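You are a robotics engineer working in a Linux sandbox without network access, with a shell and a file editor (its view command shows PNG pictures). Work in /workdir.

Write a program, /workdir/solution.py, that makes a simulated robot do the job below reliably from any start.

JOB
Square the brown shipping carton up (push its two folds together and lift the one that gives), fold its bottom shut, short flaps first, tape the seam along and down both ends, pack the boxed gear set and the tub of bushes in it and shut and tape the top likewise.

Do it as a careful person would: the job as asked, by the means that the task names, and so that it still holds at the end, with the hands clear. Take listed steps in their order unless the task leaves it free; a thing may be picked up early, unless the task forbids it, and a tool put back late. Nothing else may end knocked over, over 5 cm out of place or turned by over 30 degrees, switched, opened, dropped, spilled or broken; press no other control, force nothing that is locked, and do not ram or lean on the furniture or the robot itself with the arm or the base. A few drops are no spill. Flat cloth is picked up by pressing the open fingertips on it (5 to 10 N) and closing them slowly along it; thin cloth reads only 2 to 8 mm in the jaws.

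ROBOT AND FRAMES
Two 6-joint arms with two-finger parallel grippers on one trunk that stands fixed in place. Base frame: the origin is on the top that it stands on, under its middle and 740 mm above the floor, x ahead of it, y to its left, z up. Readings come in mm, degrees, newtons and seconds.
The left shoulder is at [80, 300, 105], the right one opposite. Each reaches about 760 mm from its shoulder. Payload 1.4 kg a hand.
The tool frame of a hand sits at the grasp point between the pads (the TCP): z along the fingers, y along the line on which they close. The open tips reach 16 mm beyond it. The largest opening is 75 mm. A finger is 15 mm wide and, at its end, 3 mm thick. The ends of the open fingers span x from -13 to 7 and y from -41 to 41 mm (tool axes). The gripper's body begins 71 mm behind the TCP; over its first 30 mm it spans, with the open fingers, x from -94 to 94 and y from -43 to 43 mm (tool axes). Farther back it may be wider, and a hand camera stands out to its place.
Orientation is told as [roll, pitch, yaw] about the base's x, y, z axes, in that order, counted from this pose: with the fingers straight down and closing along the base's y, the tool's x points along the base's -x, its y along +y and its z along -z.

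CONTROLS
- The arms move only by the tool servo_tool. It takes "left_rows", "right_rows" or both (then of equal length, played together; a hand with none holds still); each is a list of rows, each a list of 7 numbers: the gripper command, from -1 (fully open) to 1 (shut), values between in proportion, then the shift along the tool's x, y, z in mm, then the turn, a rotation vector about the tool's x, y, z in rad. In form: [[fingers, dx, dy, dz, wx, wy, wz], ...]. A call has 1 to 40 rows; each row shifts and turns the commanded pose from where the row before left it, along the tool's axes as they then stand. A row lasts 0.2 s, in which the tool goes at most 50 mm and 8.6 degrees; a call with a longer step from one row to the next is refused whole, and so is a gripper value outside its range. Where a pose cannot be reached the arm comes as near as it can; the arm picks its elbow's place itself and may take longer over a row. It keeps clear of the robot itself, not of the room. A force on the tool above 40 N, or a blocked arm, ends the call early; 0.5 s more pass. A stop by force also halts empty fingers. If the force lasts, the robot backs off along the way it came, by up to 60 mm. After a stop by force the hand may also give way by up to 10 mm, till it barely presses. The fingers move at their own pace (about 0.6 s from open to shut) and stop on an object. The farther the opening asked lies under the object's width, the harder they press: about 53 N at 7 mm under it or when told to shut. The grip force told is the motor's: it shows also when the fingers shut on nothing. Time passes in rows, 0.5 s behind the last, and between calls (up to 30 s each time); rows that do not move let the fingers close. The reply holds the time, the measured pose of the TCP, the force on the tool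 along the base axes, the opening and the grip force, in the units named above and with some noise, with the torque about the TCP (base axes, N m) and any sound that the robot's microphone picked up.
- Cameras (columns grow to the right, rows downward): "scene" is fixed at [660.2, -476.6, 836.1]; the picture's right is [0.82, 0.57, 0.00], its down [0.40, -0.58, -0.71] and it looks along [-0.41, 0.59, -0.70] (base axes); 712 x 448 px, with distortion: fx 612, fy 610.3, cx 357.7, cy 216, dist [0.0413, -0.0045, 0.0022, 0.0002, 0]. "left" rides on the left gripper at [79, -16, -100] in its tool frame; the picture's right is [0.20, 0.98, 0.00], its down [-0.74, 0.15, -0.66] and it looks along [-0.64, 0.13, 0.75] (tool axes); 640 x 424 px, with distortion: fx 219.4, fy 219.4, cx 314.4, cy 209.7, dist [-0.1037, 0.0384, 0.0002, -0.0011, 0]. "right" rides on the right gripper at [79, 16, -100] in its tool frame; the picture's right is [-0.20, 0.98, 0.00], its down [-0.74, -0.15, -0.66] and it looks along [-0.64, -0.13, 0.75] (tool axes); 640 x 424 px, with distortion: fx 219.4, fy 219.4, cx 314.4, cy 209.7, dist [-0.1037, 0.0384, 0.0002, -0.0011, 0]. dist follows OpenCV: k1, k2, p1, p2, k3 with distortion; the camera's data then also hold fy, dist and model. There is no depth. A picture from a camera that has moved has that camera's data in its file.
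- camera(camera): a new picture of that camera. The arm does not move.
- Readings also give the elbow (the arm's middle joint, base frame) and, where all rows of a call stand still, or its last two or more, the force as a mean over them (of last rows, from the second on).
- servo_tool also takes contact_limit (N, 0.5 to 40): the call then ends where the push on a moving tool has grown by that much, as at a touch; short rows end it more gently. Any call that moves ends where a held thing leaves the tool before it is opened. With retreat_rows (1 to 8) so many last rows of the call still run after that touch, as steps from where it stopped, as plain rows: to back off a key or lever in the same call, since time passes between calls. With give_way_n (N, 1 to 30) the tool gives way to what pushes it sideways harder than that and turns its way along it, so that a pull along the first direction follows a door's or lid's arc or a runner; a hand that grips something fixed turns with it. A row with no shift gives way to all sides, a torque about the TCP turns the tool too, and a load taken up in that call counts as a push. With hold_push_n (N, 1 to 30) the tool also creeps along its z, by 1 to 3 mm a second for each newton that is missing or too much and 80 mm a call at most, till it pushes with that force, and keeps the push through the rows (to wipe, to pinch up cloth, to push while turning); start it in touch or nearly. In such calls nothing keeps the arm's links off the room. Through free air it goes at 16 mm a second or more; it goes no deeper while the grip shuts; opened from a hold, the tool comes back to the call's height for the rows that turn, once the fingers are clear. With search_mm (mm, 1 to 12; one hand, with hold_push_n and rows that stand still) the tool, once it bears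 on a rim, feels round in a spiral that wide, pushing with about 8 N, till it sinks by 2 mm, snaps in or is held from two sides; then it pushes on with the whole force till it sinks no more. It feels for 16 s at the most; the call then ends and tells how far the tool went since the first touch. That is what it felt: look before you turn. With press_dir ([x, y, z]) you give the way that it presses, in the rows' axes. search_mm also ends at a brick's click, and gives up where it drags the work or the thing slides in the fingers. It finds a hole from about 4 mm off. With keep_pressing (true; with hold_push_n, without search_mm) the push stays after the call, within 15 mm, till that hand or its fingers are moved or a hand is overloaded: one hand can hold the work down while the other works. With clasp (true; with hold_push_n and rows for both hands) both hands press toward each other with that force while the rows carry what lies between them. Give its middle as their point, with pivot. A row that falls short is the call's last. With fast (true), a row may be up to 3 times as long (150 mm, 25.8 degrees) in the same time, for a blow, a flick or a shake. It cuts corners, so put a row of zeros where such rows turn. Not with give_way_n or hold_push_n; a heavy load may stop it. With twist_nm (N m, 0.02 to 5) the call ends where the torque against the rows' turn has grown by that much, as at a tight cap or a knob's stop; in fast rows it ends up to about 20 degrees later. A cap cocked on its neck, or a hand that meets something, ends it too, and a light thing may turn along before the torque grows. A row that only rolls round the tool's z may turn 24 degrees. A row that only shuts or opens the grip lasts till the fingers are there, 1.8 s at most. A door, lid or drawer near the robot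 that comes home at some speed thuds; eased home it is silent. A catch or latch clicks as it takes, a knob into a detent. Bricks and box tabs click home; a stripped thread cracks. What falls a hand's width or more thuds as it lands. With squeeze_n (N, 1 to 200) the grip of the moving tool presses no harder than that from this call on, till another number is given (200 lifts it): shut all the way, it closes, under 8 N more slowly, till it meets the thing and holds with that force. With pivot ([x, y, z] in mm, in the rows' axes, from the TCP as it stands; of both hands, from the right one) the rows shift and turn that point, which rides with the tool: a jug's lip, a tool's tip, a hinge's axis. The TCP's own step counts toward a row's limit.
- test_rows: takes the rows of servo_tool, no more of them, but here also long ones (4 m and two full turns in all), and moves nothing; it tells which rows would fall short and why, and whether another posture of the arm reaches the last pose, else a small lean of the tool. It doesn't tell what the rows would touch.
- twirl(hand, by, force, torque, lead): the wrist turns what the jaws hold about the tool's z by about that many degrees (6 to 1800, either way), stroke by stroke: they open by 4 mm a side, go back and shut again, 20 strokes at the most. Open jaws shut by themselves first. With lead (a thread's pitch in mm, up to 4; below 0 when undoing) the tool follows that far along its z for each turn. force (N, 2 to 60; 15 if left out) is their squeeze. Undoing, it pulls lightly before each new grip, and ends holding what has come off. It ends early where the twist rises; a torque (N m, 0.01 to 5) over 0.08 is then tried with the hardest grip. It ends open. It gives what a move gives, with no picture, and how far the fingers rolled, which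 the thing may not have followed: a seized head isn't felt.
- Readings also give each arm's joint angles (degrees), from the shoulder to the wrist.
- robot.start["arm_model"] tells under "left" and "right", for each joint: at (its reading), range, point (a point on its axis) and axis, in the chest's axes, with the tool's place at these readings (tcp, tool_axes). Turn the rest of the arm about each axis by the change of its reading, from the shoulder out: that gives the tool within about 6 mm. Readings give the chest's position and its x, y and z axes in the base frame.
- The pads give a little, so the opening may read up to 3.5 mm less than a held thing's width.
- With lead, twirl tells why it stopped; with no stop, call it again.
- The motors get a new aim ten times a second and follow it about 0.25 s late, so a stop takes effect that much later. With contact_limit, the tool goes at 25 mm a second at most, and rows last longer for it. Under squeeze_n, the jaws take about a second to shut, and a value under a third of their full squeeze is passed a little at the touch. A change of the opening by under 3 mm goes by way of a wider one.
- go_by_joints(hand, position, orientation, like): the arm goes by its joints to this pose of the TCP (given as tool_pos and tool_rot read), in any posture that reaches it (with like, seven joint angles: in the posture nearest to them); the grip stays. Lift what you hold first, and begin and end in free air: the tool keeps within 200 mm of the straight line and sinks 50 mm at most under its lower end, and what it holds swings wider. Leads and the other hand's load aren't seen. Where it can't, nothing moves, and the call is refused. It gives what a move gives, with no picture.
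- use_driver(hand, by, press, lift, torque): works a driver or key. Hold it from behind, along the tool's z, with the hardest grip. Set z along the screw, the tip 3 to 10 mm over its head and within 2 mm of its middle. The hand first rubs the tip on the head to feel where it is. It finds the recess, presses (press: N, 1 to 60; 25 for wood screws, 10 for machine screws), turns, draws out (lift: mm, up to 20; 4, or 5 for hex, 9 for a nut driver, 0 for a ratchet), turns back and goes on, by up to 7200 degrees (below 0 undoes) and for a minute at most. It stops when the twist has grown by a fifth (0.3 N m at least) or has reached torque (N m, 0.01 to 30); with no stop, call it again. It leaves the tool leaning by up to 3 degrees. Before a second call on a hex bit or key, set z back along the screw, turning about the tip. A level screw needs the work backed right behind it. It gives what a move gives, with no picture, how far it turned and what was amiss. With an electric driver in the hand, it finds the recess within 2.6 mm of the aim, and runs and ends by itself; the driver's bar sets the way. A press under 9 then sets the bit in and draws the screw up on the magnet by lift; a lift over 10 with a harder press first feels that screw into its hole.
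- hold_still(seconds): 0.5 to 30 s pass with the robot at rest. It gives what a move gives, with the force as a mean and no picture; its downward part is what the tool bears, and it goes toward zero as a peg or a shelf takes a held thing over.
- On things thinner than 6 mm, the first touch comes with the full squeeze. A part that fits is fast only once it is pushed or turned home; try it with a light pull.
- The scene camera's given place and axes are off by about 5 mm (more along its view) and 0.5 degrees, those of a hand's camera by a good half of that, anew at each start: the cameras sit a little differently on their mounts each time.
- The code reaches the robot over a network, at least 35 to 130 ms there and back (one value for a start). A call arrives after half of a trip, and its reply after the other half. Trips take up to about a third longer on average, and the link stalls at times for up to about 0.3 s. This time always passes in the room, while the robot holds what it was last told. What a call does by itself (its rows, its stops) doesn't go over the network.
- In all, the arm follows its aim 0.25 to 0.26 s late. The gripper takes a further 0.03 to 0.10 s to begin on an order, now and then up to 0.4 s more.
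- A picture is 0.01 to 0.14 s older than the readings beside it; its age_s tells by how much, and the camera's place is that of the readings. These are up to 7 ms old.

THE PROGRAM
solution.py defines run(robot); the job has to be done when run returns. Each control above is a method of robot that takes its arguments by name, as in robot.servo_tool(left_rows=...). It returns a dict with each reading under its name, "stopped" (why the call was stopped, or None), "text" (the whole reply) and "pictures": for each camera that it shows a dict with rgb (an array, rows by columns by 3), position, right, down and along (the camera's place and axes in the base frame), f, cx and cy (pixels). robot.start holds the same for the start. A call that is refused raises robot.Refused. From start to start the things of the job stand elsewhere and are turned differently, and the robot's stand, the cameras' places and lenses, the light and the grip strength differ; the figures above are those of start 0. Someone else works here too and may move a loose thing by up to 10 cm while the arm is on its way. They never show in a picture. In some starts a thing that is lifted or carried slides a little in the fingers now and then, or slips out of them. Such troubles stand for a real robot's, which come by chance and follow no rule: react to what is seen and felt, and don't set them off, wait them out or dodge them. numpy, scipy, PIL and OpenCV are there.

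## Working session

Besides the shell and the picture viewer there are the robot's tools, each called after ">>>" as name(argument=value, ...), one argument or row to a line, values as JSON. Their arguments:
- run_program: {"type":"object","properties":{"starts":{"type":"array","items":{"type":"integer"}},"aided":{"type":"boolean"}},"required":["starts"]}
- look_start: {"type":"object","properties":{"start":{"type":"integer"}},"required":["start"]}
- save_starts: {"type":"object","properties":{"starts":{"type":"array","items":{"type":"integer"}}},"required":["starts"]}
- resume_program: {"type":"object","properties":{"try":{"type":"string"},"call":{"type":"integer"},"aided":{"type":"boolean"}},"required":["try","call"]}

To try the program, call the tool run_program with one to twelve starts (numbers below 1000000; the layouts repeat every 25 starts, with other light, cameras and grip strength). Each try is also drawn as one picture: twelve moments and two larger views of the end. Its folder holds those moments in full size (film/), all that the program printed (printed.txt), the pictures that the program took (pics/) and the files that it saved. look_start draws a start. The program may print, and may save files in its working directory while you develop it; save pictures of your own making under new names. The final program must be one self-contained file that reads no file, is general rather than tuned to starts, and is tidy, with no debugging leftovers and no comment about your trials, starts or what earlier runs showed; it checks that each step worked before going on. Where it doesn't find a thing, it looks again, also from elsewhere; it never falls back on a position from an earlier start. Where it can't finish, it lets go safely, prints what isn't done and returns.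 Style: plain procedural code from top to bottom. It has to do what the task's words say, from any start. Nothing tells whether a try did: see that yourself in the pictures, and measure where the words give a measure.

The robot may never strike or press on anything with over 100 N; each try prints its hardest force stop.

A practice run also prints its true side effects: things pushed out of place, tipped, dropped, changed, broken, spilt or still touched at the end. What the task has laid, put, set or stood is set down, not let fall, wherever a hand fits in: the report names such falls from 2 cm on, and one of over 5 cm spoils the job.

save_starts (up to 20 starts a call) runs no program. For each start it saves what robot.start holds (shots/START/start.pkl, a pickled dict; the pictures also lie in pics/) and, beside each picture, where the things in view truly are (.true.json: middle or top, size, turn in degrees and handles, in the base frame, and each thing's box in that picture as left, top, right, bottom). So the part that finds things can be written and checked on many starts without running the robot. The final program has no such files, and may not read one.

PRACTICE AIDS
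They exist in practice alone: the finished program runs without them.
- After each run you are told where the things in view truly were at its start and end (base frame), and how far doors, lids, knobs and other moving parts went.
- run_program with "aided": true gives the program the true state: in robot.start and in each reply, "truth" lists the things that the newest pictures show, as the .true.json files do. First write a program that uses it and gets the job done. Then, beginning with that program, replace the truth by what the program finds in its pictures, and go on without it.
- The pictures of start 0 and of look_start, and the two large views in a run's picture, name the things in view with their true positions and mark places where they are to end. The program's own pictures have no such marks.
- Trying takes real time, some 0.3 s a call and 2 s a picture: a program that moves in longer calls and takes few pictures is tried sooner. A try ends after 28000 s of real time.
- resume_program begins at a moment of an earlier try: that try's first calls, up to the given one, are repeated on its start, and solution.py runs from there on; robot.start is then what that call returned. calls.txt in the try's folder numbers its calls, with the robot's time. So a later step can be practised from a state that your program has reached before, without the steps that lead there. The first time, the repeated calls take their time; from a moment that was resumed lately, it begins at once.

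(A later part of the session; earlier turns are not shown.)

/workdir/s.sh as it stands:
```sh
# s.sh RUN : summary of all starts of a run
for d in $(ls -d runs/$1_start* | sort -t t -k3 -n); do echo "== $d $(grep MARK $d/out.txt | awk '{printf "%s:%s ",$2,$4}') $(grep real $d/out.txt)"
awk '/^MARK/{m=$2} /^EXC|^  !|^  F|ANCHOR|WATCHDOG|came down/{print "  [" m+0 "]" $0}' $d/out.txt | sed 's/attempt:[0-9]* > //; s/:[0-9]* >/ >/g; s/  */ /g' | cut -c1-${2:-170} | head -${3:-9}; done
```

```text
truly, at the start (base frame, mm): boxed gear set middle [175.0, 201.0, 18.0], turned -137.0 degrees; brown shipping carton inside top [95.0, -91.0, 79.0], turned -101.0 degrees; tub of bushes middle [144.0, 93.0, 19.0], turned 86.0 degrees; brown shipping carton back top flap middle [191.0, -264.0, 11.0], turned to 0.0 degrees (shut 90.0, open 0.0); red tape gun middle [224.0, -470.0, 29.0], turned 11.0 degrees; brown shipping carton front top flap middle [221.0, -117.0, 2.0], turned to 0.0 degrees (shut 90.0, open 0.0); brown shipping carton back wall middle [107.0, -247.0, 11.0], turned to 178.0 degrees (shut 90.0, open 0.0); carton leaflet middle [464.0, -108.0, 133.0], turned -100.0 degrees; brown shipping carton left top flap middle [223.0, -86.0, 8.0], turned to 0.0 degrees (shut 90.0, open 0.0); brown shipping carton left wall middle [142.0, -70.0, 8.0], turned to 2.0 degrees (shut 90.0, open 0.0); brown shipping carton back bottom flap middle [22.0, -230.0, 11.0], turned to 0.0 degrees (shut 90.0, open 0.0); brown shipping carton front bottom flap middle [51.0, -83.0, 2.0], turned to 0.0 degrees (shut 90.0, open 0.0); blue motor lead middle [149.0, 520.0, 3.0]; brown shipping carton left bottom flap middle [61.0, -54.0, 8.0], turned to 0.0 degrees (shut 90.0, open 0.0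); blue plug middle [25.0, 494.0, 7.0], turned 90.0 degrees
truly, at the end (base frame, mm): brown shipping carton middle [285.0, 36.0, 50.0], turned -137.0 degrees; brown shipping carton left wall middle [312.0, 168.0, 50.0], turned to 92.3 degrees (shut 90.0, open 0.0); brown shipping carton left top flap middle [283.0, 143.0, 94.0], turned to 90.0 degrees (shut 90.0, open 0.0); carton leaflet middle [464.0, -108.0, 133.0], turned -100.0 degrees; brown shipping carton back top flap middle [210.0, 125.0, 98.0], turned to 90.3 degrees (shut 90.0, open 0.0); red tape gun middle [223.0, -468.0, 29.0], turned 10.0 degrees; brown shipping carton back wall middle [184.0, 152.0, 50.0], turned to 87.7 degrees (shut 90.0, open 0.0); brown shipping carton front top flap middle [258.0, 64.0, 98.0], turned to 90.3 degrees (shut 90.0, open 0.0); brown shipping carton right top flap middle [185.0, 46.0, 94.0], turned to 90.0 degrees (shut 90.0, open 0.0); blue motor lead middle [149.0, 520.0, 3.0]; brown shipping carton right wall middle [156.0, 21.0, 50.0], turned to 92.3 degrees (shut 90.0, open 0.0); blue plug middle [25.0, 494.0, 7.0], turned 90.0 degrees
truly, parts that move: brown shipping carton back top flap turns from 90 (shut) to 0 (open) degrees: 0 at the start, -0.3 to 90.3 on the way, 90.3 at the end; brown shipping carton front top flap turns from 90 (shut) to 0 (open) degrees: 0 at the start, -0.4 to 90.3 on the way, 90.3 at the end; brown shipping carton back wall turns from 90 (shut) to 0 (open) degrees: 178 at the start, 45 to 178 on the way, 87.7 at the end; brown shipping carton left top flap turns from 90 (shut) to 0 (open) degrees: 0 at the start, 0 to 130.2 on the way, 90 at the end; brown shipping carton left wall turns from 90 (shut) to 0 (open) degrees: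 2 at the start, 2 to 135 on the way, 92.3 at the end; brown shipping carton back bottom flap turns from 90 (shut) to 0 (open) degrees: 0 at the start, 0 to 90.4 on the way, 90 at the end; brown shipping carton front bottom flap turns from 90 (shut) to 0 (open) degrees: 0 at the start, 0 to 90.4 on the way, 90 at the end; brown shipping carton left bottom flap turns from 90 (shut) to 0 (open) degrees: 0 at the start, -1.6 to 150.6 on the way, 89.7 at the end

start 72: the program ran to its end; ended at 1114 s after 538 calls; force stops 0; side effects: none; picture: runs/096_start72/film.png
truly, at the start (base frame, mm): brown shipping carton middle [149.0, -34.0, 2.0], turned -113.0 degrees; boxed gear set middle [222.0, 213.0, 18.0], turned 153.0 degrees; brown shipping carton inside top [111.0, -17.0, 79.0], turned -113.0 degrees; tub of bushes middle [8.0, 124.0, 19.0], turned 116.0 degrees; red tape gun middle [290.0, -381.0, 29.0], turned -2.0 degrees; carton leaflet middle [441.0, 65.0, 133.0], turned -87.0 degrees; brown shipping carton back top flap middle [170.0, -206.0, 11.0], turned to 0.0 degrees (shut 90.0, open 0.0); brown shipping carton front top flap middle [229.0, -68.0, 2.0], turned to 0.0 degrees (shut 90.0, open 0.0); brown shipping carton left top flap middle [237.0, -39.0, 8.0], turned to 0.0 degrees (shut 90.0, open 0.0); brown shipping carton back wall middle [90.0, -172.0, 11.0], turned to 178.0 degrees (shut 90.0, open 0.0); brown shipping carton left wall middle [161.0, -6.0, 8.0], turned to 2.0 degrees (shut 90.0, open 0.0); brown shipping carton left bottom flap middle [85.0, 26.0, 8.0], turned to 0.0 degrees (shut 90.0, open 0.0); blue motor lead middle [149.0, 620.0, 3.0]; brown shipping carton front bottom flap middle [70.0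, 0.0, 2.0], turned to 0.0 degrees (shut 90.0, open 0.0); blue plug middle [25.0, 594.0, 7.0], turned 90.0 degrees; brown shipping carton right bottom flap middle [3.0, -167.0, 4.0], turned to -0.0 degrees (shut 90.0, open 0.0)
truly, at the end (base frame, mm): brown shipping carton middle [152.0, 192.0, 124.0], turned -135.0 degrees; boxed gear set middle [426.0, 370.0, 18.0], turned -151.0 degrees; brown shipping carton inside top [206.0, 138.0, 166.0], turned -135.0 degrees; tub of bushes middle [353.0, 458.0, 19.0], turned 161.0 degrees; brown shipping carton left bottom flap middle [256.0, 187.0, 168.0], turned to 91.1 degrees (shut 90.0, open 0.0); brown shipping carton left wall middle [283.0, 214.0, 124.0], turned to 90.8 degrees (shut 90.0, open 0.0); brown shipping carton right bottom flap middle [158.0, 90.0, 167.0], turned to 91.8 degrees (shut 90.0, open 0.0); brown shipping carton right wall middle [132.0, 63.0, 124.0], turned to 90.8 degrees (shut 90.0, open 0.0); brown shipping carton back bottom flap middle [235.0, 112.0, 172.0], turned to 90.3 degrees (shut 90.0, open 0.0); brown shipping carton front bottom flap middle [179.0, 165.0, 172.0], turned to 90.4 degrees (shut 90.0, open 0.0); brown shipping carton back wall middle [263.0, 85.0, 124.0], turned to 89.2 degrees (shut 90.0, open 0.0); brown shipping carton left top flap middle [282.0, 214.0, 42.0], turned to 1.0 degrees (shut 90.0, open 0.0); brown shipping carton right top flap middle [132.0, 63.0, 42.0], turned to 0.0 degrees (shut 90.0, open 0.0); brown shipping carton front top flap middle [153.0, 191.0, 38.0], turned to 1.2 degrees (shut 90.0, open 0.0); brown shipping carton back top flap middle [263.0, 85.0, 38.0], turned to -0.3 degrees (shut 90.0, open 0.0); carton leaflet middle [441.0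, 65.0, 133.0], turned -87.0 degrees
truly, parts that move: brown shipping carton back top flap turns from 90 (shut) to 0 (open) degrees: 0 at the start, -0.7 to 4 on the way, -0.3 at the end; brown shipping carton front top flap turns from 90 (shut) to 0 (open) degrees: 0 at the start, -1.9 to 1.2 on the way, 1.2 at the end; brown shipping carton left top flap turns from 90 (shut) to 0 (open) degrees: 0 at the start, 0 to 3.3 on the way, 1 at the end; brown shipping carton back wall turns from 90 (shut) to 0 (open) degrees: 178 at the start, 45 to 178 on the way, 89.2 at the end; brown shipping carton left wall turns from 90 (shut) to 0 (open) degrees: 2 at the start, 2 to 135 on the way, 90.8 at the end; brown shipping carton left bottom flap turns from 90 (shut) to 0 (open) degrees: 0 at the start, -1.7 to 150.5 on the way, 91.1 at the end; brown shipping carton front bottom flap turns from 90 (shut) to 0 (open) degrees: 0 at the start, 0 to 90.4 on the way, 90.4 at the end; brown shipping carton right bottom flap turns from 90 (shut) to 0 (open) degrees: -0 at the start, -7 to 151.9 on the way, 91.8 at the end
Could not clear the table's middle: the robot stopped short (out of reach)
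Could not tape the bottom: the tape does not lie along the seam and down both ends
Could not tape the bottom: the tape does not lie along the seam and down both ends
Could not tape the bottom: the tape does not lie along the seam and down both ends

start 73: the program ran to its end; ended at 1350 s after 656 calls; force stops 0; side effects: none; picture: runs/096_start73/film.png
truly, at the start (base frame, mm): boxed gear set middle [181.0, 119.0, 18.0], turned 98.0 degrees; brown shipping carton inside top [70.0, -62.0, 79.0], turned -93.0 degrees; tub of bushes middle [56.0, 149.0, 19.0], turned 144.0 degrees; carton leaflet middle [471.0, -228.0, 133.0], turned -83.0 degrees; brown shipping carton back top flap middle [190.0, -219.0, 11.0], turned to 0.0 degrees (shut 90.0, open 0.0); brown shipping carton back wall middle [104.0, -214.0, 11.0], turned to 178.0 degrees (shut 90.0, open 0.0); red tape gun middle [166.0, -533.0, 29.0], turned 21.0 degrees; brown shipping carton front top flap middle [199.0, -69.0, 2.0], turned to 0.0 degrees (shut 90.0, open 0.0); brown shipping carton left top flap middle [196.0, -39.0, 8.0], turned to 0.0 degrees (shut 90.0, open 0.0); brown shipping carton back bottom flap middle [18.0, -210.0, 11.0], turned to 0.0 degrees (shut 90.0, open 0.0); brown shipping carton left wall middle [114.0, -35.0, 8.0], turned to 2.0 degrees (shut 90.0, open 0.0); blue motor lead middle [149.0, 520.0, 3.0]; brown shipping carton front bottom flap middle [26.0, -60.0, 2.0], turned to 0.0 degrees (shut 90.0, open 0.0); brown shipping carton left bottom flap middle [32.0, -30.0, 8.0], turned to 0.0 degrees (shut 90.0, open 0.0); blue plug middle [25.0, 494.0, 7.0], turned 90.0 degrees
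truly, at the end (base frame, mm): brown shipping carton middle [299.0, 30.0, 50.0], turned -141.0 degrees; boxed gear set middle [288.0, 108.0, 25.0], turned -141.0 degrees; tub of bushes middle [213.0, 46.0, 26.0], turned 61.0 degrees; brown shipping carton back top flap middle [226.0, 130.0, 123.0], turned to 49.6 degrees (shut 90.0, open 0.0); brown shipping carton left top flap middle [306.0, 135.0, 95.0], turned to 88.5 degrees (shut 90.0, open 0.0); brown shipping carton front top flap middle [280.0, 54.0, 121.0], turned to 53.0 degrees (shut 90.0, open 0.0); brown shipping carton left wall middle [337.0, 158.0, 50.0], turned to 91.9 degrees (shut 90.0, open 0.0); brown shipping carton back wall middle [207.0, 153.0, 50.0], turned to 88.1 degrees (shut 90.0, open 0.0); brown shipping carton right top flap middle [201.0, 48.0, 95.0], turned to 88.6 degrees (shut 90.0, open 0.0); brown shipping carton left bottom flap middle [306.0, 135.0, 5.0], turned to 89.7 degrees (shut 90.0, open 0.0); brown shipping carton right wall middle [170.0, 25.0, 50.0], turned to 91.9 degrees (shut 90.0, open 0.0); brown shipping carton back bottom flap middle [231.0, 123.0, 2.0], turned to 90.0 degrees (shut 90.0, open 0.0); red tape gun middle [183.0, -139.0, 29.0], turned 166.0 degrees; brown shipping carton front bottom flap middle [275.0, 60.0, 2.0], turned to 90.0 degrees (shut 90.0, open 0.0); brown shipping carton right bottom flap middle [201.0, 48.0, 5.0], turned to 89.7 degrees (shut 90.0, open 0.0); carton leaflet middle [471.0, -228.0, 133.0], turned -83.0 degrees
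truly, parts that move: brown shipping carton back top flap turns from 90 (shut) to 0 (open) degrees: 0 at the start, -0.6 to 86.3 on the way, 49.6 at the end; brown shipping carton back wall turns from 90 (shut) to 0 (open) degrees: 178 at the start, 45 to 178 on the way, 88.1 at the end; brown shipping carton front top flap turns from 90 (shut) to 0 (open) degrees: 0 at the start, -0.6 to 90.3 on the way, 53 at the end; brown shipping carton left top flap turns from 90 (shut) to 0 (open) degrees: 0 at the start, 0 to 130 on the way, 88.5 at the end; brown shipping carton back bottom flap turns from 90 (shut) to 0 (open) degrees: 0 at the start, 0 to 90.4 on the way, 90 at the end; brown shipping carton left wall turns from 90 (shut) to 0 (open) degrees: 2 at the start, 2 to 135 on the way, 91.9 at the end; brown shipping carton front bottom flap turns from 90 (shut) to 0 (open) degrees: 0 at the start, -0.3 to 90.4 on the way, 90 at the end; brown shipping carton left bottom flap turns from 90 (shut) to 0 (open) degrees: 0 at the start, 0 to 150.8 on the way, 89.7 at the end
Could not tape the top: the robot stopped short (out of reach)
Could not tape the top: the gun is not to be seen
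Could not tape the top: the gun is not to be seen

start 54: the program ran to its end; ended at 1465 s after 700 calls; force stops 0; side effects: none; picture: runs/096_start54/film.png
truly, at the start (base frame, mm): boxed gear set middle [231.0, 242.0, 18.0], turned 177.0 degrees; brown shipping carton inside top [87.0, -96.0, 79.0], turned -88.0 degrees; tub of bushes middle [196.0, 110.0, 19.0], turned -18.0 degrees; brown shipping carton back top flap middle [221.0, -241.0, 11.0], turned to 0.0 degrees (shut 90.0, open 0.0); brown shipping carton right top flap middle [218.0, -271.0, 4.0], turned to -0.0 degrees (shut 90.0, open 0.0); red tape gun middle [238.0, -459.0, 29.0], turned 13.0 degrees; carton leaflet middle [507.0, -64.0, 133.0], turned -86.0 degrees; brown shipping carton right wall middle [136.0, -275.0, 4.0], turned to 2.0 degrees (shut 90.0, open 0.0); brown shipping carton back wall middle [135.0, -244.0, 11.0], turned to 178.0 degrees (shut 90.0, open 0.0); brown shipping carton left top flap middle [211.0, -61.0, 8.0], turned to 0.0 degrees (shut 90.0, open 0.0); blue motor lead middle [149.0, 520.0, 3.0]; brown shipping carton right bottom flap middle [54.0, -277.0, 4.0], turned to -0.0 degrees (shut 90.0, open 0.0); brown shipping carton back bottom flap middle [49.0, -247.0, 11.0], turned to 0.0 degrees (shut 90.0, open 0.0); brown shipping carton left wall middle [128.0, -64.0, 8.0], turned to 2.0 degrees (shut 90.0, open 0.0); brown shipping carton front bottom flap middle [43.0, -98.0, 2.0], turned to 0.0 degrees (shut 90.0, open 0.0); brown shipping carton left bottom flap middle [46.0, -67.0, 8.0], turned to 0.0 degrees (shut 90.0, open 0.0)
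truly, at the end (base frame, mm): brown shipping carton middle [303.0, 41.0, 50.0], turned -135.0 degrees; brown shipping carton left top flap middle [300.0, 147.0, 94.0], turned to 90.0 degrees (shut 90.0, open 0.0); brown shipping carton left wall middle [328.0, 172.0, 50.0], turned to 92.3 degrees (shut 90.0, open 0.0); brown shipping carton back top flap middle [227.0, 127.0, 98.0], turned to 90.3 degrees (shut 90.0, open 0.0); red tape gun middle [237.0, -463.0, 29.0], turned 14.0 degrees; brown shipping carton back wall middle [200.0, 154.0, 50.0], turned to 87.7 degrees (shut 90.0, open 0.0); brown shipping carton front top flap middle [277.0, 68.0, 98.0], turned to 90.3 degrees (shut 90.0, open 0.0); carton leaflet middle [507.0, -64.0, 133.0], turned -86.0 degrees; brown shipping carton right top flap middle [204.0, 48.0, 94.0], turned to 90.0 degrees (shut 90.0, open 0.0); blue motor lead middle [149.0, 520.0, 3.0]; brown shipping carton right wall middle [175.0, 23.0, 50.0], turned to 92.3 degrees (shut 90.0, open 0.0); blue plug middle [25.0, 494.0, 7.0], turned 90.0 degrees
truly, parts that move: brown shipping carton back top flap turns from 90 (shut) to 0 (open) degrees: 0 at the start, -1.1 to 90.3 on the way, 90.3 at the end; brown shipping carton right top flap turns from 90 (shut) to 0 (open) degrees: -0 at the start, -0 to 128.9 on the way, 90 at the end; brown shipping carton right wall turns from 90 (shut) to 0 (open) degrees: 2 at the start, 2 to 135 on the way, 92.3 at the end; brown shipping carton back wall turns from 90 (shut) to 0 (open) degrees: 178 at the start, 45 to 178 on the way, 87.7 at the end; brown shipping carton left top flap turns from 90 (shut) to 0 (open) degrees: 0 at the start, 0 to 128.3 on the way, 90 at the end; brown shipping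 carton right bottom flap turns from 90 (shut) to 0 (open) degrees: -0 at the start, -0 to 152.6 on the way, 89.7 at the end; brown shipping carton back bottom flap turns from 90 (shut) to 0 (open) degrees: 0 at the start, 0 to 90.4 on the way, 90 at the end; brown shipping carton left wall turns from 90 (shut) to 0 (open) degrees: 2 at the start, 2 to 135 on the way, 92.3 at the end

start 65: the program ran to its end; ended at 1584 s after 783 calls; force stops 0; side effects: none; picture: runs/096_start65/film.png
truly, at the start (base frame, mm): brown shipping carton middle [167.0, -126.0, 2.0], turned -73.0 degrees; boxed gear set middle [43.0, 131.0, 18.0], turned 135.0 degrees; brown shipping carton inside top [126.0, -138.0, 79.0], turned -73.0 degrees; tub of bushes middle [209.0, 141.0, 19.0], turned -153.0 degrees; brown shipping carton back top flap middle [293.0, -243.0, 11.0], turned to 0.0 degrees (shut 90.0, open 0.0); brown shipping carton back wall middle [211.0, -269.0, 11.0], turned to 178.0 degrees (shut 90.0, open 0.0); carton leaflet middle [482.0, -238.0, 133.0], turned -96.0 degrees; brown shipping carton back bottom flap middle [128.0, -294.0, 11.0], turned to 0.0 degrees (shut 90.0, open 0.0); brown shipping carton front top flap middle [249.0, -100.0, 2.0], turned to 0.0 degrees (shut 90.0, open 0.0); brown shipping carton left top flap middle [237.0, -73.0, 8.0], turned to 0.0 degrees (shut 90.0, open 0.0); brown shipping carton left wall middle [158.0, -97.0, 8.0], turned to 2.0 degrees (shut 90.0, open 0.0); red tape gun middle [133.0, -522.0, 29.0], turned 17.0 degrees; brown shipping carton front bottom flap middle [84.0, -151.0, 2.0], turned to 0.0 degrees (shut 90.0, open 0.0); brown shipping carton left bottom flap middle [79.0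, -121.0, 8.0], turned to 0.0 degrees (shut 90.0, open 0.0); blue motor lead middle [149.0, 520.0, 3.0]
truly, at the end (base frame, mm): brown shipping carton middle [303.0, 36.0, 50.0], turned -137.0 degrees; carton leaflet middle [482.0, -238.0, 133.0], turned -96.0 degrees; brown shipping carton left top flap middle [303.0, 142.0, 94.0], turned to 90.0 degrees (shut 90.0, open 0.0); brown shipping carton left wall middle [332.0, 167.0, 50.0], turned to 92.3 degrees (shut 90.0, open 0.0); brown shipping carton back top flap middle [229.0, 125.0, 98.0], turned to 90.3 degrees (shut 90.0, open 0.0); brown shipping carton back wall middle [203.0, 153.0, 50.0], turned to 87.7 degrees (shut 90.0, open 0.0); brown shipping carton front top flap middle [277.0, 64.0, 98.0], turned to 90.3 degrees (shut 90.0, open 0.0); brown shipping carton right top flap middle [204.0, 46.0, 94.0], turned to 90.0 degrees (shut 90.0, open 0.0); red tape gun middle [132.0, -530.0, 29.0], turned 17.0 degrees; blue motor lead middle [149.0, 520.0, 3.0]; brown shipping carton right wall middle [175.0, 22.0, 50.0], turned to 92.3 degrees (shut 90.0, open 0.0)
truly, parts that move: brown shipping carton back top flap turns from 90 (shut) to 0 (open) degrees: 0 at the start, 0 to 90.3 on the way, 90.3 at the end; brown shipping carton back wall turns from 90 (shut) to 0 (open) degrees: 178 at the start, 45 to 178 on the way, 87.7 at the end; brown shipping carton back bottom flap turns from 90 (shut) to 0 (open) degrees: 0 at the start, -1.5 to 90.4 on the way, 90 at the end; brown shipping carton front top flap turns from 90 (shut) to 0 (open) degrees: 0 at the start, -0.1 to 90.3 on the way, 90.3 at the end; brown shipping carton left top flap turns from 90 (shut) to 0 (open) degrees: 0 at the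 start, 0 to 129.2 on the way, 90 at the end; brown shipping carton left wall turns from 90 (shut) to 0 (open) degrees: 2 at the start, 2 to 135 on the way, 92.3 at the end; brown shipping carton front bottom flap turns from 90 (shut) to 0 (open) degrees: 0 at the start, -1.5 to 90.4 on the way, 90 at the end; brown shipping carton left bottom flap turns from 90 (shut) to 0 (open) degrees: 0 at the start, 0 to 150.5 on the way, 89.7 at the end
Could not square the carton up: the walls do not stay up

start 62: the program ran to its end; ended at 1389 s after 689 calls; force stops 0; side effects: none; picture: runs/096_start62/film.png
truly, at the start (base frame, mm): brown shipping carton middle [124.0, -107.0, 2.0], turned -90.0 degrees; boxed gear set middle [111.0, 97.0, 18.0], turned 78.0 degrees; brown shipping carton inside top [82.0, -107.0, 79.0], turned -90.0 degrees; tub of bushes middle [216.0, 163.0, 19.0], turned -137.0 degrees; brown shipping carton back top flap middle [211.0, -256.0, 11.0], turned to 0.0 degrees (shut 90.0, open 0.0); carton leaflet middle [502.0, -91.0, 133.0], turned -93.0 degrees; brown shipping carton front top flap middle [210.0, -106.0, 2.0], turned to 0.0 degrees (shut 90.0, open 0.0); red tape gun middle [152.0, -465.0, 29.0], turned -4.0 degrees; brown shipping carton back wall middle [125.0, -257.0, 11.0], turned to 178.0 degrees (shut 90.0, open 0.0); brown shipping carton left top flap middle [206.0, -76.0, 8.0], turned to 0.0 degrees (shut 90.0, open 0.0); blue motor lead middle [149.0, 520.0, 3.0]; brown shipping carton left wall middle [124.0, -77.0, 8.0], turned to 2.0 degrees (shut 90.0, open 0.0); brown shipping carton back bottom flap middle [39.0, -257.0, 11.0], turned to 0.0 degrees (shut 90.0, open 0.0); brown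 shipping carton front bottom flap middle [38.0, -107.0, 2.0], turned to 0.0 degrees (shut 90.0, open 0.0); brown shipping carton left bottom flap middle [41.0, -77.0, 8.0], turned to 0.0 degrees (shut 90.0, open 0.0)
truly, at the end (base frame, mm): brown shipping carton middle [293.0, 37.0, 50.0], turned -139.0 degrees; brown shipping carton left top flap middle [295.0, 143.0, 94.0], turned to 90.0 degrees (shut 90.0, open 0.0); brown shipping carton left wall middle [325.0, 167.0, 50.0], turned to 92.0 degrees (shut 90.0, open 0.0); brown shipping carton back top flap middle [221.0, 127.0, 98.0], turned to 90.3 degrees (shut 90.0, open 0.0); brown shipping carton back wall middle [196.0, 156.0, 50.0], turned to 88.0 degrees (shut 90.0, open 0.0); brown shipping carton front top flap middle [268.0, 66.0, 98.0], turned to 90.3 degrees (shut 90.0, open 0.0); carton leaflet middle [502.0, -91.0, 133.0], turned -93.0 degrees; red tape gun middle [160.0, -466.0, 29.0], turned -1.0 degrees; brown shipping carton right top flap middle [194.0, 50.0, 94.0], turned to 90.0 degrees (shut 90.0, open 0.0); brown shipping carton right wall middle [164.0, 26.0, 50.0], turned to 92.0 degrees (shut 90.0, open 0.0)
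truly, parts that move: brown shipping carton back top flap turns from 90 (shut) to 0 (open) degrees: 0 at the start, -0.3 to 90.3 on the way, 90.3 at the end; brown shipping carton front top flap turns from 90 (shut) to 0 (open) degrees: 0 at the start, -0.8 to 90.3 on the way, 90.3 at the end; brown shipping carton back wall turns from 90 (shut) to 0 (open) degrees: 178 at the start, 45 to 178 on the way, 88 at the end; brown shipping carton left top flap turns from 90 (shut) to 0 (open) degrees: 0 at the start, 0 to 126.4 on the way, 90 at the end; brown shipping carton left wall turns from 90 (shut) to 0 (open) degrees: 2 at the start, 2 to 135 on the way, 92 at the end; brown shipping carton back bottom flap turns from 90 (shut) to 0 (open) degrees: 0 at the start, -1.4 to 90.4 on the way, 90 at the end; brown shipping carton front bottom flap turns from 90 (shut) to 0 (open) degrees: 0 at the start, -1.5 to 90.4 on the way, 90 at the end; brown shipping carton left bottom flap turns from 90 (shut) to 0 (open) degrees: 0 at the start, 0 to 150.6 on the way, 89.7 at the end
```

```bash
cd /workdir && sh s.sh 096
```

```text
== runs/096_start41 1:53 2:89 3:170 4:241 5:319 6:368 7:400 8:437 9:492 10:567  real 1464 cpu 58 MB 281
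 [8]ANCHOR left [ 4.6 -2.3 0.6 -3.2 -3.1 5. ]
== runs/096_start43 1:54 2:93 3:157 4:220 5:298 6:350 7:381 8:419 9:471 10:607  real 1567 cpu 73 MB 300
 [9]EXC Trouble('the gun has slid in the fingers') tape > measure_grip:1925
 [9]ANCHOR left [-0.2 -0.1 -0.8 -5. 1.3 0.4]
== runs/096_start44 1:54 2:85 3:167 4:229 5:303 6:383 7:418 8:451 9:507 10:590  real 1593 cpu 64 MB 297
== runs/096_start45 1:52 2:81 3:146 4:222 5:297 6:348 7:376 8:408 9:462 10:553  real 1441 cpu 61 MB 295
== runs/096_start49 1:53 2:117 3:217 4:286 5:415 6:487 7:519 8:549 9:600 10:742  real 1861 cpu 102 MB 288
 [1] ! 62 ['stopped in row 7 (left hand): the held thing left the tool; the commanded pose is now the measured one']
 [1]EXC Trouble('the robot stopped short (stopped in row 7 (left hand): the held thing left the tool; the commanded pose is now the measured one)') clear_table > hand_to 
 [1]ANCHOR left [ 0.3 -0. -0.1 0.5 -0.1 0.2]
 [1] ! 104 ['stopped in row 1 (left hand): the held thing left the tool; the commanded pose is now the measured one']
 [1]EXC Trouble('the robot stopped short (stopped in row 1 (left hand): the held thing left the tool; the commanded pose is now the measured one)') clear_table > hand_to 
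 [1]ANCHOR left [-0.1 -0.1 0. 0. 0. 0. ]
 [4]ANCHOR right [ 0.3 3.4 -6.9 2.6 1.4 -0.5]
== runs/096_start54 1:53 2:85 3:166 4:229 5:355 6:432 7:464 8:506 9:562 10:697  real 1884 cpu 100 MB 285
 [8]ANCHOR left [-3.6 -1.3 0.4 -1.8 2.2 -3.5]
== runs/096_start55 1:53 2:101 3:181 4:241 5:369 6:448 7:479 8:513 9:578 10:706  real 1929 cpu 102 MB 291
 [5] ! 416 ['the right forearm leant on something, up to 6 N']
 [5] ! 417 ['the right forearm leant on something, up to 5 N']
== runs/096_start56 1:52 2:80 3:158 4:224 5:348 6:412 7:442 8:470 9:524 10:662  real 1757 cpu 95 MB 295
 [3]ANCHOR left [ 5.3 1. -0.9 2. -4.8 5.2]
== runs/096_start62 1:52 2:84 3:166 4:227 5:351 6:405 7:435 8:475 9:541 10:686  real 1767 cpu 108 MB 303
== runs/096_start65 1:53 2:84 3:286 4:347 5:480 6:546 7:577 8:607 9:657 10:780  real 1925 cpu 103 MB 287
 [2]EXC Trouble('the walls do not stay up') square:2474
 [4]ANCHOR right [ 0.1 -2.4 4.6 -3. 2.1 -0.6]
== runs/096_start72 1:52 2:112 3:190 4:251  real 1468 cpu 85 MB 286
 [1] ! 65 ["left hand out of reach, approached as far as the arm can: row 13 (row 13: the arm would meet the robot's body; short by 9.0 mm and 3.0 degrees)"]
 [1]EXC Trouble('the robot stopped short (out of reach)') clear_table > hand_to > put > travel > follow > send:368
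 [1]ANCHOR left [ 0.4 0. 0.1 1.2 -0.3 2.5]
 [4]EXC Trouble('the tape does not lie along the seam and down both ends') tape:2549
 [4]EXC Trouble('the tape does not lie along the seam and down both ends') tape:2549
 [4]EXC Trouble('the tape does not lie along the seam and down both ends') tape:2549
== runs/096_start73 1:52 2:84 3:164 4:223 5:361 6:424 7:454 8:485 9:540  real 1682 cpu 99 MB 283
 [9] ! 580 ['left hand out of reach, approached as far as the arm can: row 31 (row 31: the arm would meet the other arm; short by 5.0 mm and 2.0 degrees)']
 [9] F 580 [27, 4] pick
 [9]EXC Trouble('the robot stopped short (out of reach)') tape > fetch > pick > straight > through > through > follow > send:368
 [9]ANCHOR left [ 0.4 -1.7 0.4 0.1 -0.1 -0.2]
 [9]EXC Trouble('the gun is not to be seen') tape > fetch > pick > hover_over > seek:1221
 [9]EXC Trouble('the gun is not to be seen') tape > fetch > pick > hover_over > seek:1221
```

```bash
cd /workdir && wc -l src/*.py && cat src/k_tape.py
```

```text
   169 src/a_base.py
    78 src/b_see.py
   219 src/c_move.py
   188 src/d_plan.py
    75 src/e_things.py
   294 src/f_look.py
   309 src/g_find.py
   206 src/h_work.py
   174 src/i_turn.py
   141 src/j_fold.py
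   227 src/k_tape.py
   330 src/m_pack.py
   214 src/p_job.py
   141 src/x_dev.py
  2765 total


# ---------------------------------------------------------------- taping

GUN_WEIGHT, GUN_MIDDLE = 4.5, np.array([15.0, -3.0, 29.0])
END = LONG / 2 + CARD
TAIL = 53.0  # how far the roller goes down each end
PRESS, PULL, HOLD = 6.3, 1.8, 13.0  # newtons on the roller, to unwind the tape, and under the hand that holds the carton


def seam_frame(box):
    """A frame on the shut side that is up, with x along the seam and away from the robot."""
    T = box["T"]
    yaw = wrap(2 * yaw_of(T)) / 2
    return spot(T[0, 3], T[1, 3], yaw, T[2, 3] + HIGH / 2 + CARD)


def rolling(seam, along, up, forward):
    """The tool's pose with the roller's axle at a place of the seam's frame and the gun leaning forward."""
    R = ry(forward) @ np.column_stack([-EZ, -EX, EY])
    return seam @ frame([along, 0, up], R) @ frame(-ROLLER) @ S["grip"]


def holding(seam, along, up, skew, tilt):
    """The right hand with a fingertip on either side of the seam."""
    return touching(at(seam, [along, 0, up]), lean(yaw_of(seam) + skew, tilt, 180), -EZ)


def hold_flaps():
    """Press both long flaps flat with the open fingers of the right hand near the seam's far end, and see where that leaves the carton."""
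    seam, flaps = seam_frame(S["box"]), loose_flaps(S["box"])
    use_fingertips({"right": 75.0})
    travel("right", holding(seam, 65, 65, 46, 49), margin=10)
    settle("right", within=2.5)
    straight({"right": holding(seam, 67, 6, 47, 40)}, 8, {"right": -2 * EZ})
    straight({"right": holding(seam, 68, -2, 48, 40)}, 5, {"right": -9 * EZ})
    box, share = fit_shut(shaded(take("scene", "right"), gun_blocks()), bent(S["box"], flaps, 90))
    judge(box, share)  #D
    far, angle = apart(box["T"], S["box"]["T"])
    if share > 0.45 and (far > 22 or angle > 9):
        raise Trouble("the carton has slid away under the hand")
    note_carton(bent(box if share > 0.45 else S["box"], flaps, 90))


def lift_holder():
    """Lift the right hand straight up, since flaps that no tape holds spring after it."""
    straight({"right": aim("right")}, pushes={"right": NO_PUSH}, least=2)
    straight({"right": reaching("right", shifted(aim("right"), 65 * EZ))}, 9)
    travel("right", HOME, margin=14)


def gun_blocks():
    return [block(tool("left") @ inv(S["grip"]), [-154, -63, 0], [154, 63, 58])]


def bring_gun():
    """Hang the gun before the carton's near end, by way of the air over the carton."""
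    seam = seam_frame(S["box"])
    make_room("left", rolling(seam, -END, 100, 8))
    travel("left", rolling(seam, -40, 105, 12), margin=25, pace=0.7)
    straight({"left": rolling(seam, -END - ROLLER_RADIUS - 28, 100, 8)}, 14)
    straight({"left": rolling(seam, -END - ROLLER_RADIUS - 24, -TAIL, 4)}, 16)


def measure_grip():
    """See with the other hand's camera how the gun hangs in the fingers, and where the carton stands."""
    G = tool("left") @ inv(S["grip"])
    watch("right", np.vstack([at(G, GUN_BALLS[:, :3]), carton_points(S["box"])[::9]]), 35, 130)
    check_hold("left")
    views = take("scene", "right")
    if not see_grip("left", views + take("left")):
        raise Trouble("the gun has slid in the fingers")
    box, share = fit_carton(shaded(views, gun_blocks()), S["box"], 110)
    judge(box, share)  #D
    if share > 0.55 and apart(box["T"], S["box"]["T"])[0] > 20:
        raise Trouble("the carton has been moved")


def roll(along, up, forward, push, step=4.0, least=1, hold=None):
    """Take the roller to a place of the seam's frame with a push (along, up); gives what is heard on the way."""
    seam = S["seam"]
    goals, pushes = {"left": rolling(seam @ frame(-S["drift"] * EY), along, up, forward)}, {"left": seam[:3, [0, 2]] @ push}
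    if hold is not None:
        goals["right"], pushes["right"] = aim("right"), seam[:3, [0, 2]] @ hold
    before, way = len(S["heard"]), np.linalg.norm(roller()[[0, 2]] - [along, up])
    straight(goals, step, pushes, least)
    S["drift"] = np.clip(S["drift"] + np.interp(way, [6, 30], [0.15, 0.7]) * roller()[1], -10, 10)
    say('roll', round(along), up, forward, roller().round(0), felt_push("left"), S["heard"][before:])  #D
    return S["heard"][before:]


def roller():
    return at(inv(S["seam"]), tip("left"))


def tape_near_end():
    """Stick the tape's end to the near wall and roll it up and over the edge; False if no tape comes off."""
    r, wall = ROLLER_RADIUS, -END - ROLLER_RADIUS
    for aside in (0, 9, -18, 27, -36):
        S["seam"] = S["seam"] @ frame(aside * EY)
        roll(wall - 16, -TAIL, 3, (0, 0), 6)
        settle("left", within=2.5)
        S["drift"] = 0.0
        roll(wall, -TAIL, 3, (0.7, 0))
        roll(wall, -TAIL, 3, (PRESS, 0), least=4, hold=(-0.4 * PRESS, -HOLD))
        S["seam"] = S["seam"] @ frame((roller()[0] - wall - 4) * EX)
        if "rip" in roll(wall + 2, -9, 3, (PRESS, PULL / 2), 5):
            break
        roll(wall - 16, -12, 3, (0, 0), least=4, hold=(0, -9))
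    else:
        return False
    S["heard"] = S["heard"].rpartition("rip")[2]
    tell()  #D
    roll(wall + 2, 3, 3, (1, 0.5), least=3, hold=(0, -9))
    for up in (11, 16, 21):
        roll(wall + 2, r + up, 3, (0.4, 0))
        if roller()[2] > r + 2:
            break
    for ahead in (15, 20, 25, 30):
        roll(ahead - END, r + up - 4, 3, (0.4, 0))
        if roller()[0] > 10 - END:
            break
    roll(ahead - END, r, 3, (0.4, -PRESS), least=5)
    return "snap" not in S["heard"]


def roll_top(stops):
    """Roll along the top to these places in turn; False if the tape tears or does not come off."""
    for along in stops:
        forward, was = np.interp(along, [-90, 0, 60, 94], [3, 25, 40, 48]), roller()[0]
        for aside in (0, 9, -18, 27):
            if aside:
                S["seam"] = S["seam"] @ frame(aside * EY)
                roll(along, ROLLER_RADIUS + 8, forward, (0, 0), least=3)
                roll(was, ROLLER_RADIUS + 8, forward, (0, 0), 6)
                roll(was, ROLLER_RADIUS, forward, (0, -PRESS - 1), least=4)
            if "rip" in roll(along, ROLLER_RADIUS, forward, (PULL, -PRESS - 1), 5):
                break
        else:
            return False
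        if "snap" in S["heard"]:
            return False
    return True


def tape_along():
    """Roll the tape along the seam, and set the right hand on it behind the gun; False if that fails."""
    seam = seam_frame(S["box"])
    if not roll_top((-55, -17, 22, 60)):
        return False
    mates = [np.vstack(body("left", S["aim"]["left"]))] * 2
    choice = easiest("right", [(s, t) for s in (45, 30, 60) for t in (35, 45, 25)],
                     lambda c: [holding(seam, -55, up, *c) for up in (25, 0)], [None] * 2, 75.0, mates)
    travel("right", holding(seam, -55, 25, *choice), margin=14)
    straight({"right": holding(seam, -55, -2, *choice)}, 6)
    straight({"right": aim("right")}, pushes={"right": -HOLD * EZ}, least=3)
    roll(END - 15, ROLLER_RADIUS, 48, (PULL, -PRESS), 5)
    return True


def tape_far_end():
    """Roll the tape over the far edge and down the wall, and tip the blade into it; False if it ends too high."""
    r, wall = ROLLER_RADIUS, END + ROLLER_RADIUS
    roll(END - 1, r, 48, (PULL, -PRESS), 3)
    # The gun catches on the edge unless the roller goes round it well clear of the wall.
    for out in (15, 20, 26, 32):
        if roller()[0] < wall + 8 and roller()[2] > -14:
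            roll(wall + out - 3, 6, 51, (PULL, 0), least=3)
        roll(wall + out, -5 - out, 52, (0.5, 0), least=3)
        if roller()[2] < -15:
            roll(wall, -5 - out, 52, (-0.7, -0.5))
            roll(wall, -5 - out, 52, (-PRESS, -0.7), least=4, hold=(0.4 * PRESS, -HOLD))
            before = S["heard"]
            heard = roll(wall, -TAIL - 2, 52, (-PRESS, -PULL), least=2)
            if roller()[2] < 15 - TAIL:
                break
    else:
        raise Trouble("the roller does not get down the far end")
    whole = "rip" in heard.partition("snap")[0] and "snap" not in before
    tell()  #D
    for forward in (42, 35, 28, 20):
        if "snap" in roll(wall, -TAIL, forward, (-PRESS, -0.7), 6):
            break
    roll(wall + 8, -TAIL, forward, (0, 0), least=4, hold=(0, -6))
    roll(wall + 25, 20 - TAIL, 45, (0, 0), 8)
    return whole


def tape_seam():
    """Lay one strip up the near end, along the seam and down the far end; True if it is whole."""
    S.update(heard="", seam=seam_frame(S["box"]), drift=0.0)
    whole = tape_near_end()
    lift_holder()
    if whole and tape_along():
        whole = tape_far_end()
        lift_holder()
        return whole
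    roll(roller()[0], 80, np.interp(roller()[0], [-80, 60], [8, 40]), (0, 0), 10)
    return False


def tape_seen(views, face, places, least):
    """Whether a face looks more orange at these places of its x axis than on both sides of them."""
    points = at(face, lattice(places, [-54, -5, 5, 54], 0)).reshape(-1, 4, 3)
    most = np.full(len(points), np.nan)
    for view in views:
        orange = sample(colours(view), project(view, points))[..., 0]
        steps = orange[:, 1:3].min(1) - np.maximum(orange[:, [0, 3]].max(1), S["tint"][view["camera"]][0] + 0.8)
        most = np.fmax(most, np.where(seen(view, points).all(1), steps, np.nan))
    say('tape', (most * 100).round())  #D
    return (most > least).sum() > 0.85 * max(np.isfinite(most).sum(), 0.6 * len(most))


def is_taped(shut, whole):
    """Look at the tape along the seam, and at its far end unless that was heard and felt to be whole."""
    for hand in HANDS:
        watch(hand, carton_points(shut)[::3], 45, 130)
    views = take("scene", *HANDS)
    shut = fit_shut(views, shut)[0]
    judge(shut, 0)  #D
    if not tape_seen(views, seam_frame(shut), np.arange(-96, 97, 12), 0.2):
        return False
    end = seam_frame(note_carton(shut)) @ frame(END * EX, ry(90))
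    if whole and not S.get('far'):
        return True
    watch("left", at(end, border(25, 54, 0) + 25 * EX), 20, front=end[:3, 2])
    return tape_seen(take("left"), end, np.arange(18, 39, 4), 0.11)
```

```bash
cd /workdir && cat o.sh && sh o.sh 096_start72 4 | cut -c1-260 | head -90
```

```text
# o.sh RUN_start FROM_MARK [TO_MARK]
awk -v a="$2" -v b="${3:-99}" '/^MARK/{m=$2} (m+0>=a+0 && m+0<b+0){print}' runs/$1/out.txt | sed 's/-0\. / 0 /g; s/\. / /g; s/\.\]/]/g; s/  */ /g; s/\[ /[/g' | cut -c1-200
MARK 4 call 251 t 564.0
easiest left 27 [-70 57 -80]
easiest right 18 [105 57 -135]
slack 5.2
 on [8 -7 18] [-9 -9 22]
 on [12 -7 16] [-11 -8 21]
 T [210 139 123] rpy [0 0 -134] a 90.8 [91 92 53 53 1 0 0 1]
 V 0.73 [205 144 121] yaw -133 a 90 [92 89 51 53 3 0 1 3] | err [-5 4 -2] 1.4 -0.7 [1 -3 -2 -1 2 0 1 2]
move gun right [191.1 -97.5] -9 24
find gun [302 -376] 0 [-0.7 3.2 -0.1] 0.73 0.67
hold gun 22.0
grip [10 -6 -2] 0.74 [-0.3 0 0.5 0 1.6 -0.1] 0.88 [-67.7 -17 25.5] -4.4
 G centre [-6 -5 26] handle [-99 -21 27] torques [17 0 -75 7 5 -4]
hold gun 22.0
grip [10 -2 -4] 0.77 [-0.1 0.1 -0.9 0 1.6 -0.2] 0.55 [-67.8 -17.1 23.3] -6.4
 G centre [0 -3 22] handle [-94 -18 25] torques [-8 97 -96 -28 -18 -6]
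hold gun 22.0
find gun [196.7 -96.8] -9 [5.4 1.5 0 ] 0.48 0.74
hold gun 21.8
grip [2 4 2] 1.04 [-2.4 0.2 -0.7 0 1.1 0.3] 0.62 [-57.4 -17.2 16.7] -0.9
 G centre [-4 -4 25] handle [-99 -18 22] torques [38 -58 16 1 -13 3]
hold gun 21.8
grip [0 -2 0] 1.28 [0.8 0.6 0.6 0.1 0.5 0.8] 0.46 [-58.8 -17.6 21.4] -3.5
 G centre [-6 -1 26] handle [-99 -16 26] torques [0 -40 78 9 -5 -3]
 V 0.73 [206 146 121] yaw -134 a 91 [88 92 52 52 3 0 1 2] | err [-4 7 -2] 1.0 0.5 [-3 0 -1 -1 2 0 1 1]
 V 0.31 [208 141 121] yaw -133 a 90 [90 90 90 90 3 0 1 3] | err [-3 2 -2] 1.3 -1.3 [-1 -2 2 2 2 0 1 1]
roll -137 -53.0 3 [-139 -1 -50] [-0.5 1.2 2.6] 
roll -121 -53.0 3 [-127 -1 -51] [0.6 1 -0.3] 
roll -121 -53.0 3 [-122 1 -56] [4.4 4.9 0.1] heard: rip
roll -119 -9 3 [-116 0 -13] [2.8 5.1 -1.1] heard: rip
 T [211 139 123] rpy [0 0 -135] a 90.8 [91 92 90 90 1 0 0 2]
roll -119 3 3 [-113 1 1] [0.1 0.3 -1 ] 
roll -119 23.0 3 [-114 0 20] [-0.6 0.4 -0.8] 
roll -94 19.0 3 [-95 0 21] [0.6 -0.2 -0.8] 
roll -94 12.0 3 [-88 0 6] [-0.9 1 -6.2] heard: rip
roll -55 12.0 11.555555555555555 [-31 3 2] [-0.5 0.5 -7.2] heard: rip, rip
roll -17 12.0 20.844444444444445 [5 -3 4] [0.2 -0.5 -6.3] heard: rip, rip
roll 22 12.0 30.5 [50 -8 6] [0.5 -0.2 -6.6] heard: rip, rip
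roll 60 12.0 40.0 [80 -5 7] [0.6 0 -9.1] heard: rip, rip
easiest right 23 [45 35]
roll 94 12.0 48 [102 -2 7] [0.4 2.7 -5.9] heard: rip
roll 108 12.0 48 [138 0 -14] [-0.1 0.4 -2.5] 
roll 136 -20 52 [141 2 -28] [-0.1 0.6 0.2] 
roll 121 -20 52 [122 4 -24] [-0.3 -0.4 -1.1] 
roll 121 -20 52 [118 3 -25] [-3.8 -2.4 0.6] heard: rip
roll 121 -55.0 52 [117 0 -58] [-4.4 -2.7 -1.8] heard: rip
 T [210 140 123] rpy [0 0 -135] a 90.8 [91 92 90 90 1 0 0 1]
roll 121 -53.0 42 [117 1 -57] [-4.5 -2.6 -0.5] 
roll 121 -53.0 35 [118 -1 -57] [-5.1 -2 -0.7] heard: snap
roll 129 -53.0 35 [126 0 -57] [-0.3 1.4 -0.2] 
roll 146 -33.0 45 [145 -1 -42] [-0.5 1.6 1.2] 
hold gun 21.8
grip [2 4 2] 1.04 [-1.4 0.1 -0.4 0 0.9 0.3] 0.6 [-58.4 -17.1 16.3] -1.1
 G centre [-4 -3 26] handle [-98 -19 23] torques [-1 19 21 11 4 -4]
hold gun 21.8
 V 0 [205 143 121] yaw -134 a 90 [90 90 90 90 3 0 1 3] | err [-4 3 -2] 1.1 -0.9 [-1 -2 0 0 2 0 1 3]
tape [-46 -46 -36 -21 -7 2 15 23 35 48 55 62 67 65 63 59 nan]
EXC Trouble('the tape does not lie along the seam and down both ends') attempt:2602 > tape:2549
 V 0.88 [205 143 121] yaw -134 a 90 [90 90 90 94 3 0 1 3] | err [-5 3 -2] 1.0 -0.8 [-1 -2 -1 4 2 0 1 3]
find gun [195 -98.7] -8 [3.5 -1.3 0.1] 0.51 0.75
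hold gun 21.7
grip [0 8 4] 1.03 [-2.1 0.3 -1 0 1.3 0.3] 0.61 [-55.2 -17.3 13.1] 1.3
 G centre [-4 -4 26] handle [-98 -19 18] torques [2 -39 -5 1 -16 -6]
hold gun 21.7
grip [-2 2 2] 1.25 [1.9 0.7 -1.1 0.1 -1.4 0.9] 0.43 [-57.9 -17.7 19.2] -3.4
 G centre [-7 0 25] handle [-100 -15 26] torques [-49 -30 75 -5 8 4]
 V 0.65 [208 145 121] yaw -133 a 89 [89 90 94 92 3 0 1 3] | err [-1 5 -2] 2.3 -1.6 [-2 -2 3 2 2 0 1 2]
 V 0.49 [210 140 121] yaw -131 a 89 [90 90 90 90 3 0 1 3] | err [0 1 -2] 3.9 -1.4 [-1 -2 0 0 2 0 1 3]
roll -137 -53.0 3 [-140 3 -54] [2.9 -1.6 1.2] 
roll -121 -53.0 3 [-128 -3 -50] [-1.5 2.9 0 ] 
roll -121 -53.0 3 [-124 1 -55] [4.1 5.6 0.7] heard: rip
roll -119 -9 3 [-116 3 -11] [4.7 4.2 0.8] heard: rip
 T [209 140 123] rpy [0 0 -135] a 90.8 [91 92 90 90 1 0 0 -0]
roll -119 3 3 [-110 -2 1] [-2 1.8 -0.4] 
roll -119 23.0 3 [-113 -3 22] [-2.5 1.7 -1.2] 
roll -94 19.0 3 [-92 1 20] [-1.6 1.8 0.9] 
roll -94 12.0 3 [-86 3 5] [-0.8 1.2 -5.5] heard: rip
roll -55 12.0 11.555555555555555 [-34 4 2] [-0.5 0.4 -8.7] heard: rip, rip
roll -17 12.0 20.844444444444445 [-1 -3 3] [-1.2 1.4 -6 ] heard: rip
roll 22 12.0 30.5 [38 -5 5] [-0.8 1.6 -4.7] heard: rip, rip, rip
roll 60 12.0 40.0 [74 -5 7] [-1 3.4 -4.1] heard: rip, rip
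easiest right 20 [45 35]
roll 94 12.0 48 [102 -1 8] [0 2.4 -4.5] heard: rip
roll 108 12.0 48 [131 -1 -9] [-0.9 2.6 -0.2] 
roll 136 -20 52 [136 0 -18] [-0.4 3.7 2.8] 
roll 121 -20 52 [121 2 -20] [-0.9 1.4 1 ] 
roll 121 -20 52 [118 1 -19] [-4.4 -1.2 1.7] heard: rip
roll 121 -55.0 52 [117 0 -52] [-4.7 -2.9 -1.4] heard: rip
 T [209 140 123] rpy [0 0 -135] a 90.8 [91 92 90 90 1 0 0 0]
roll 121 -53.0 42 [117 1 -53] [-4.9 -3.4 -0.8] 
```

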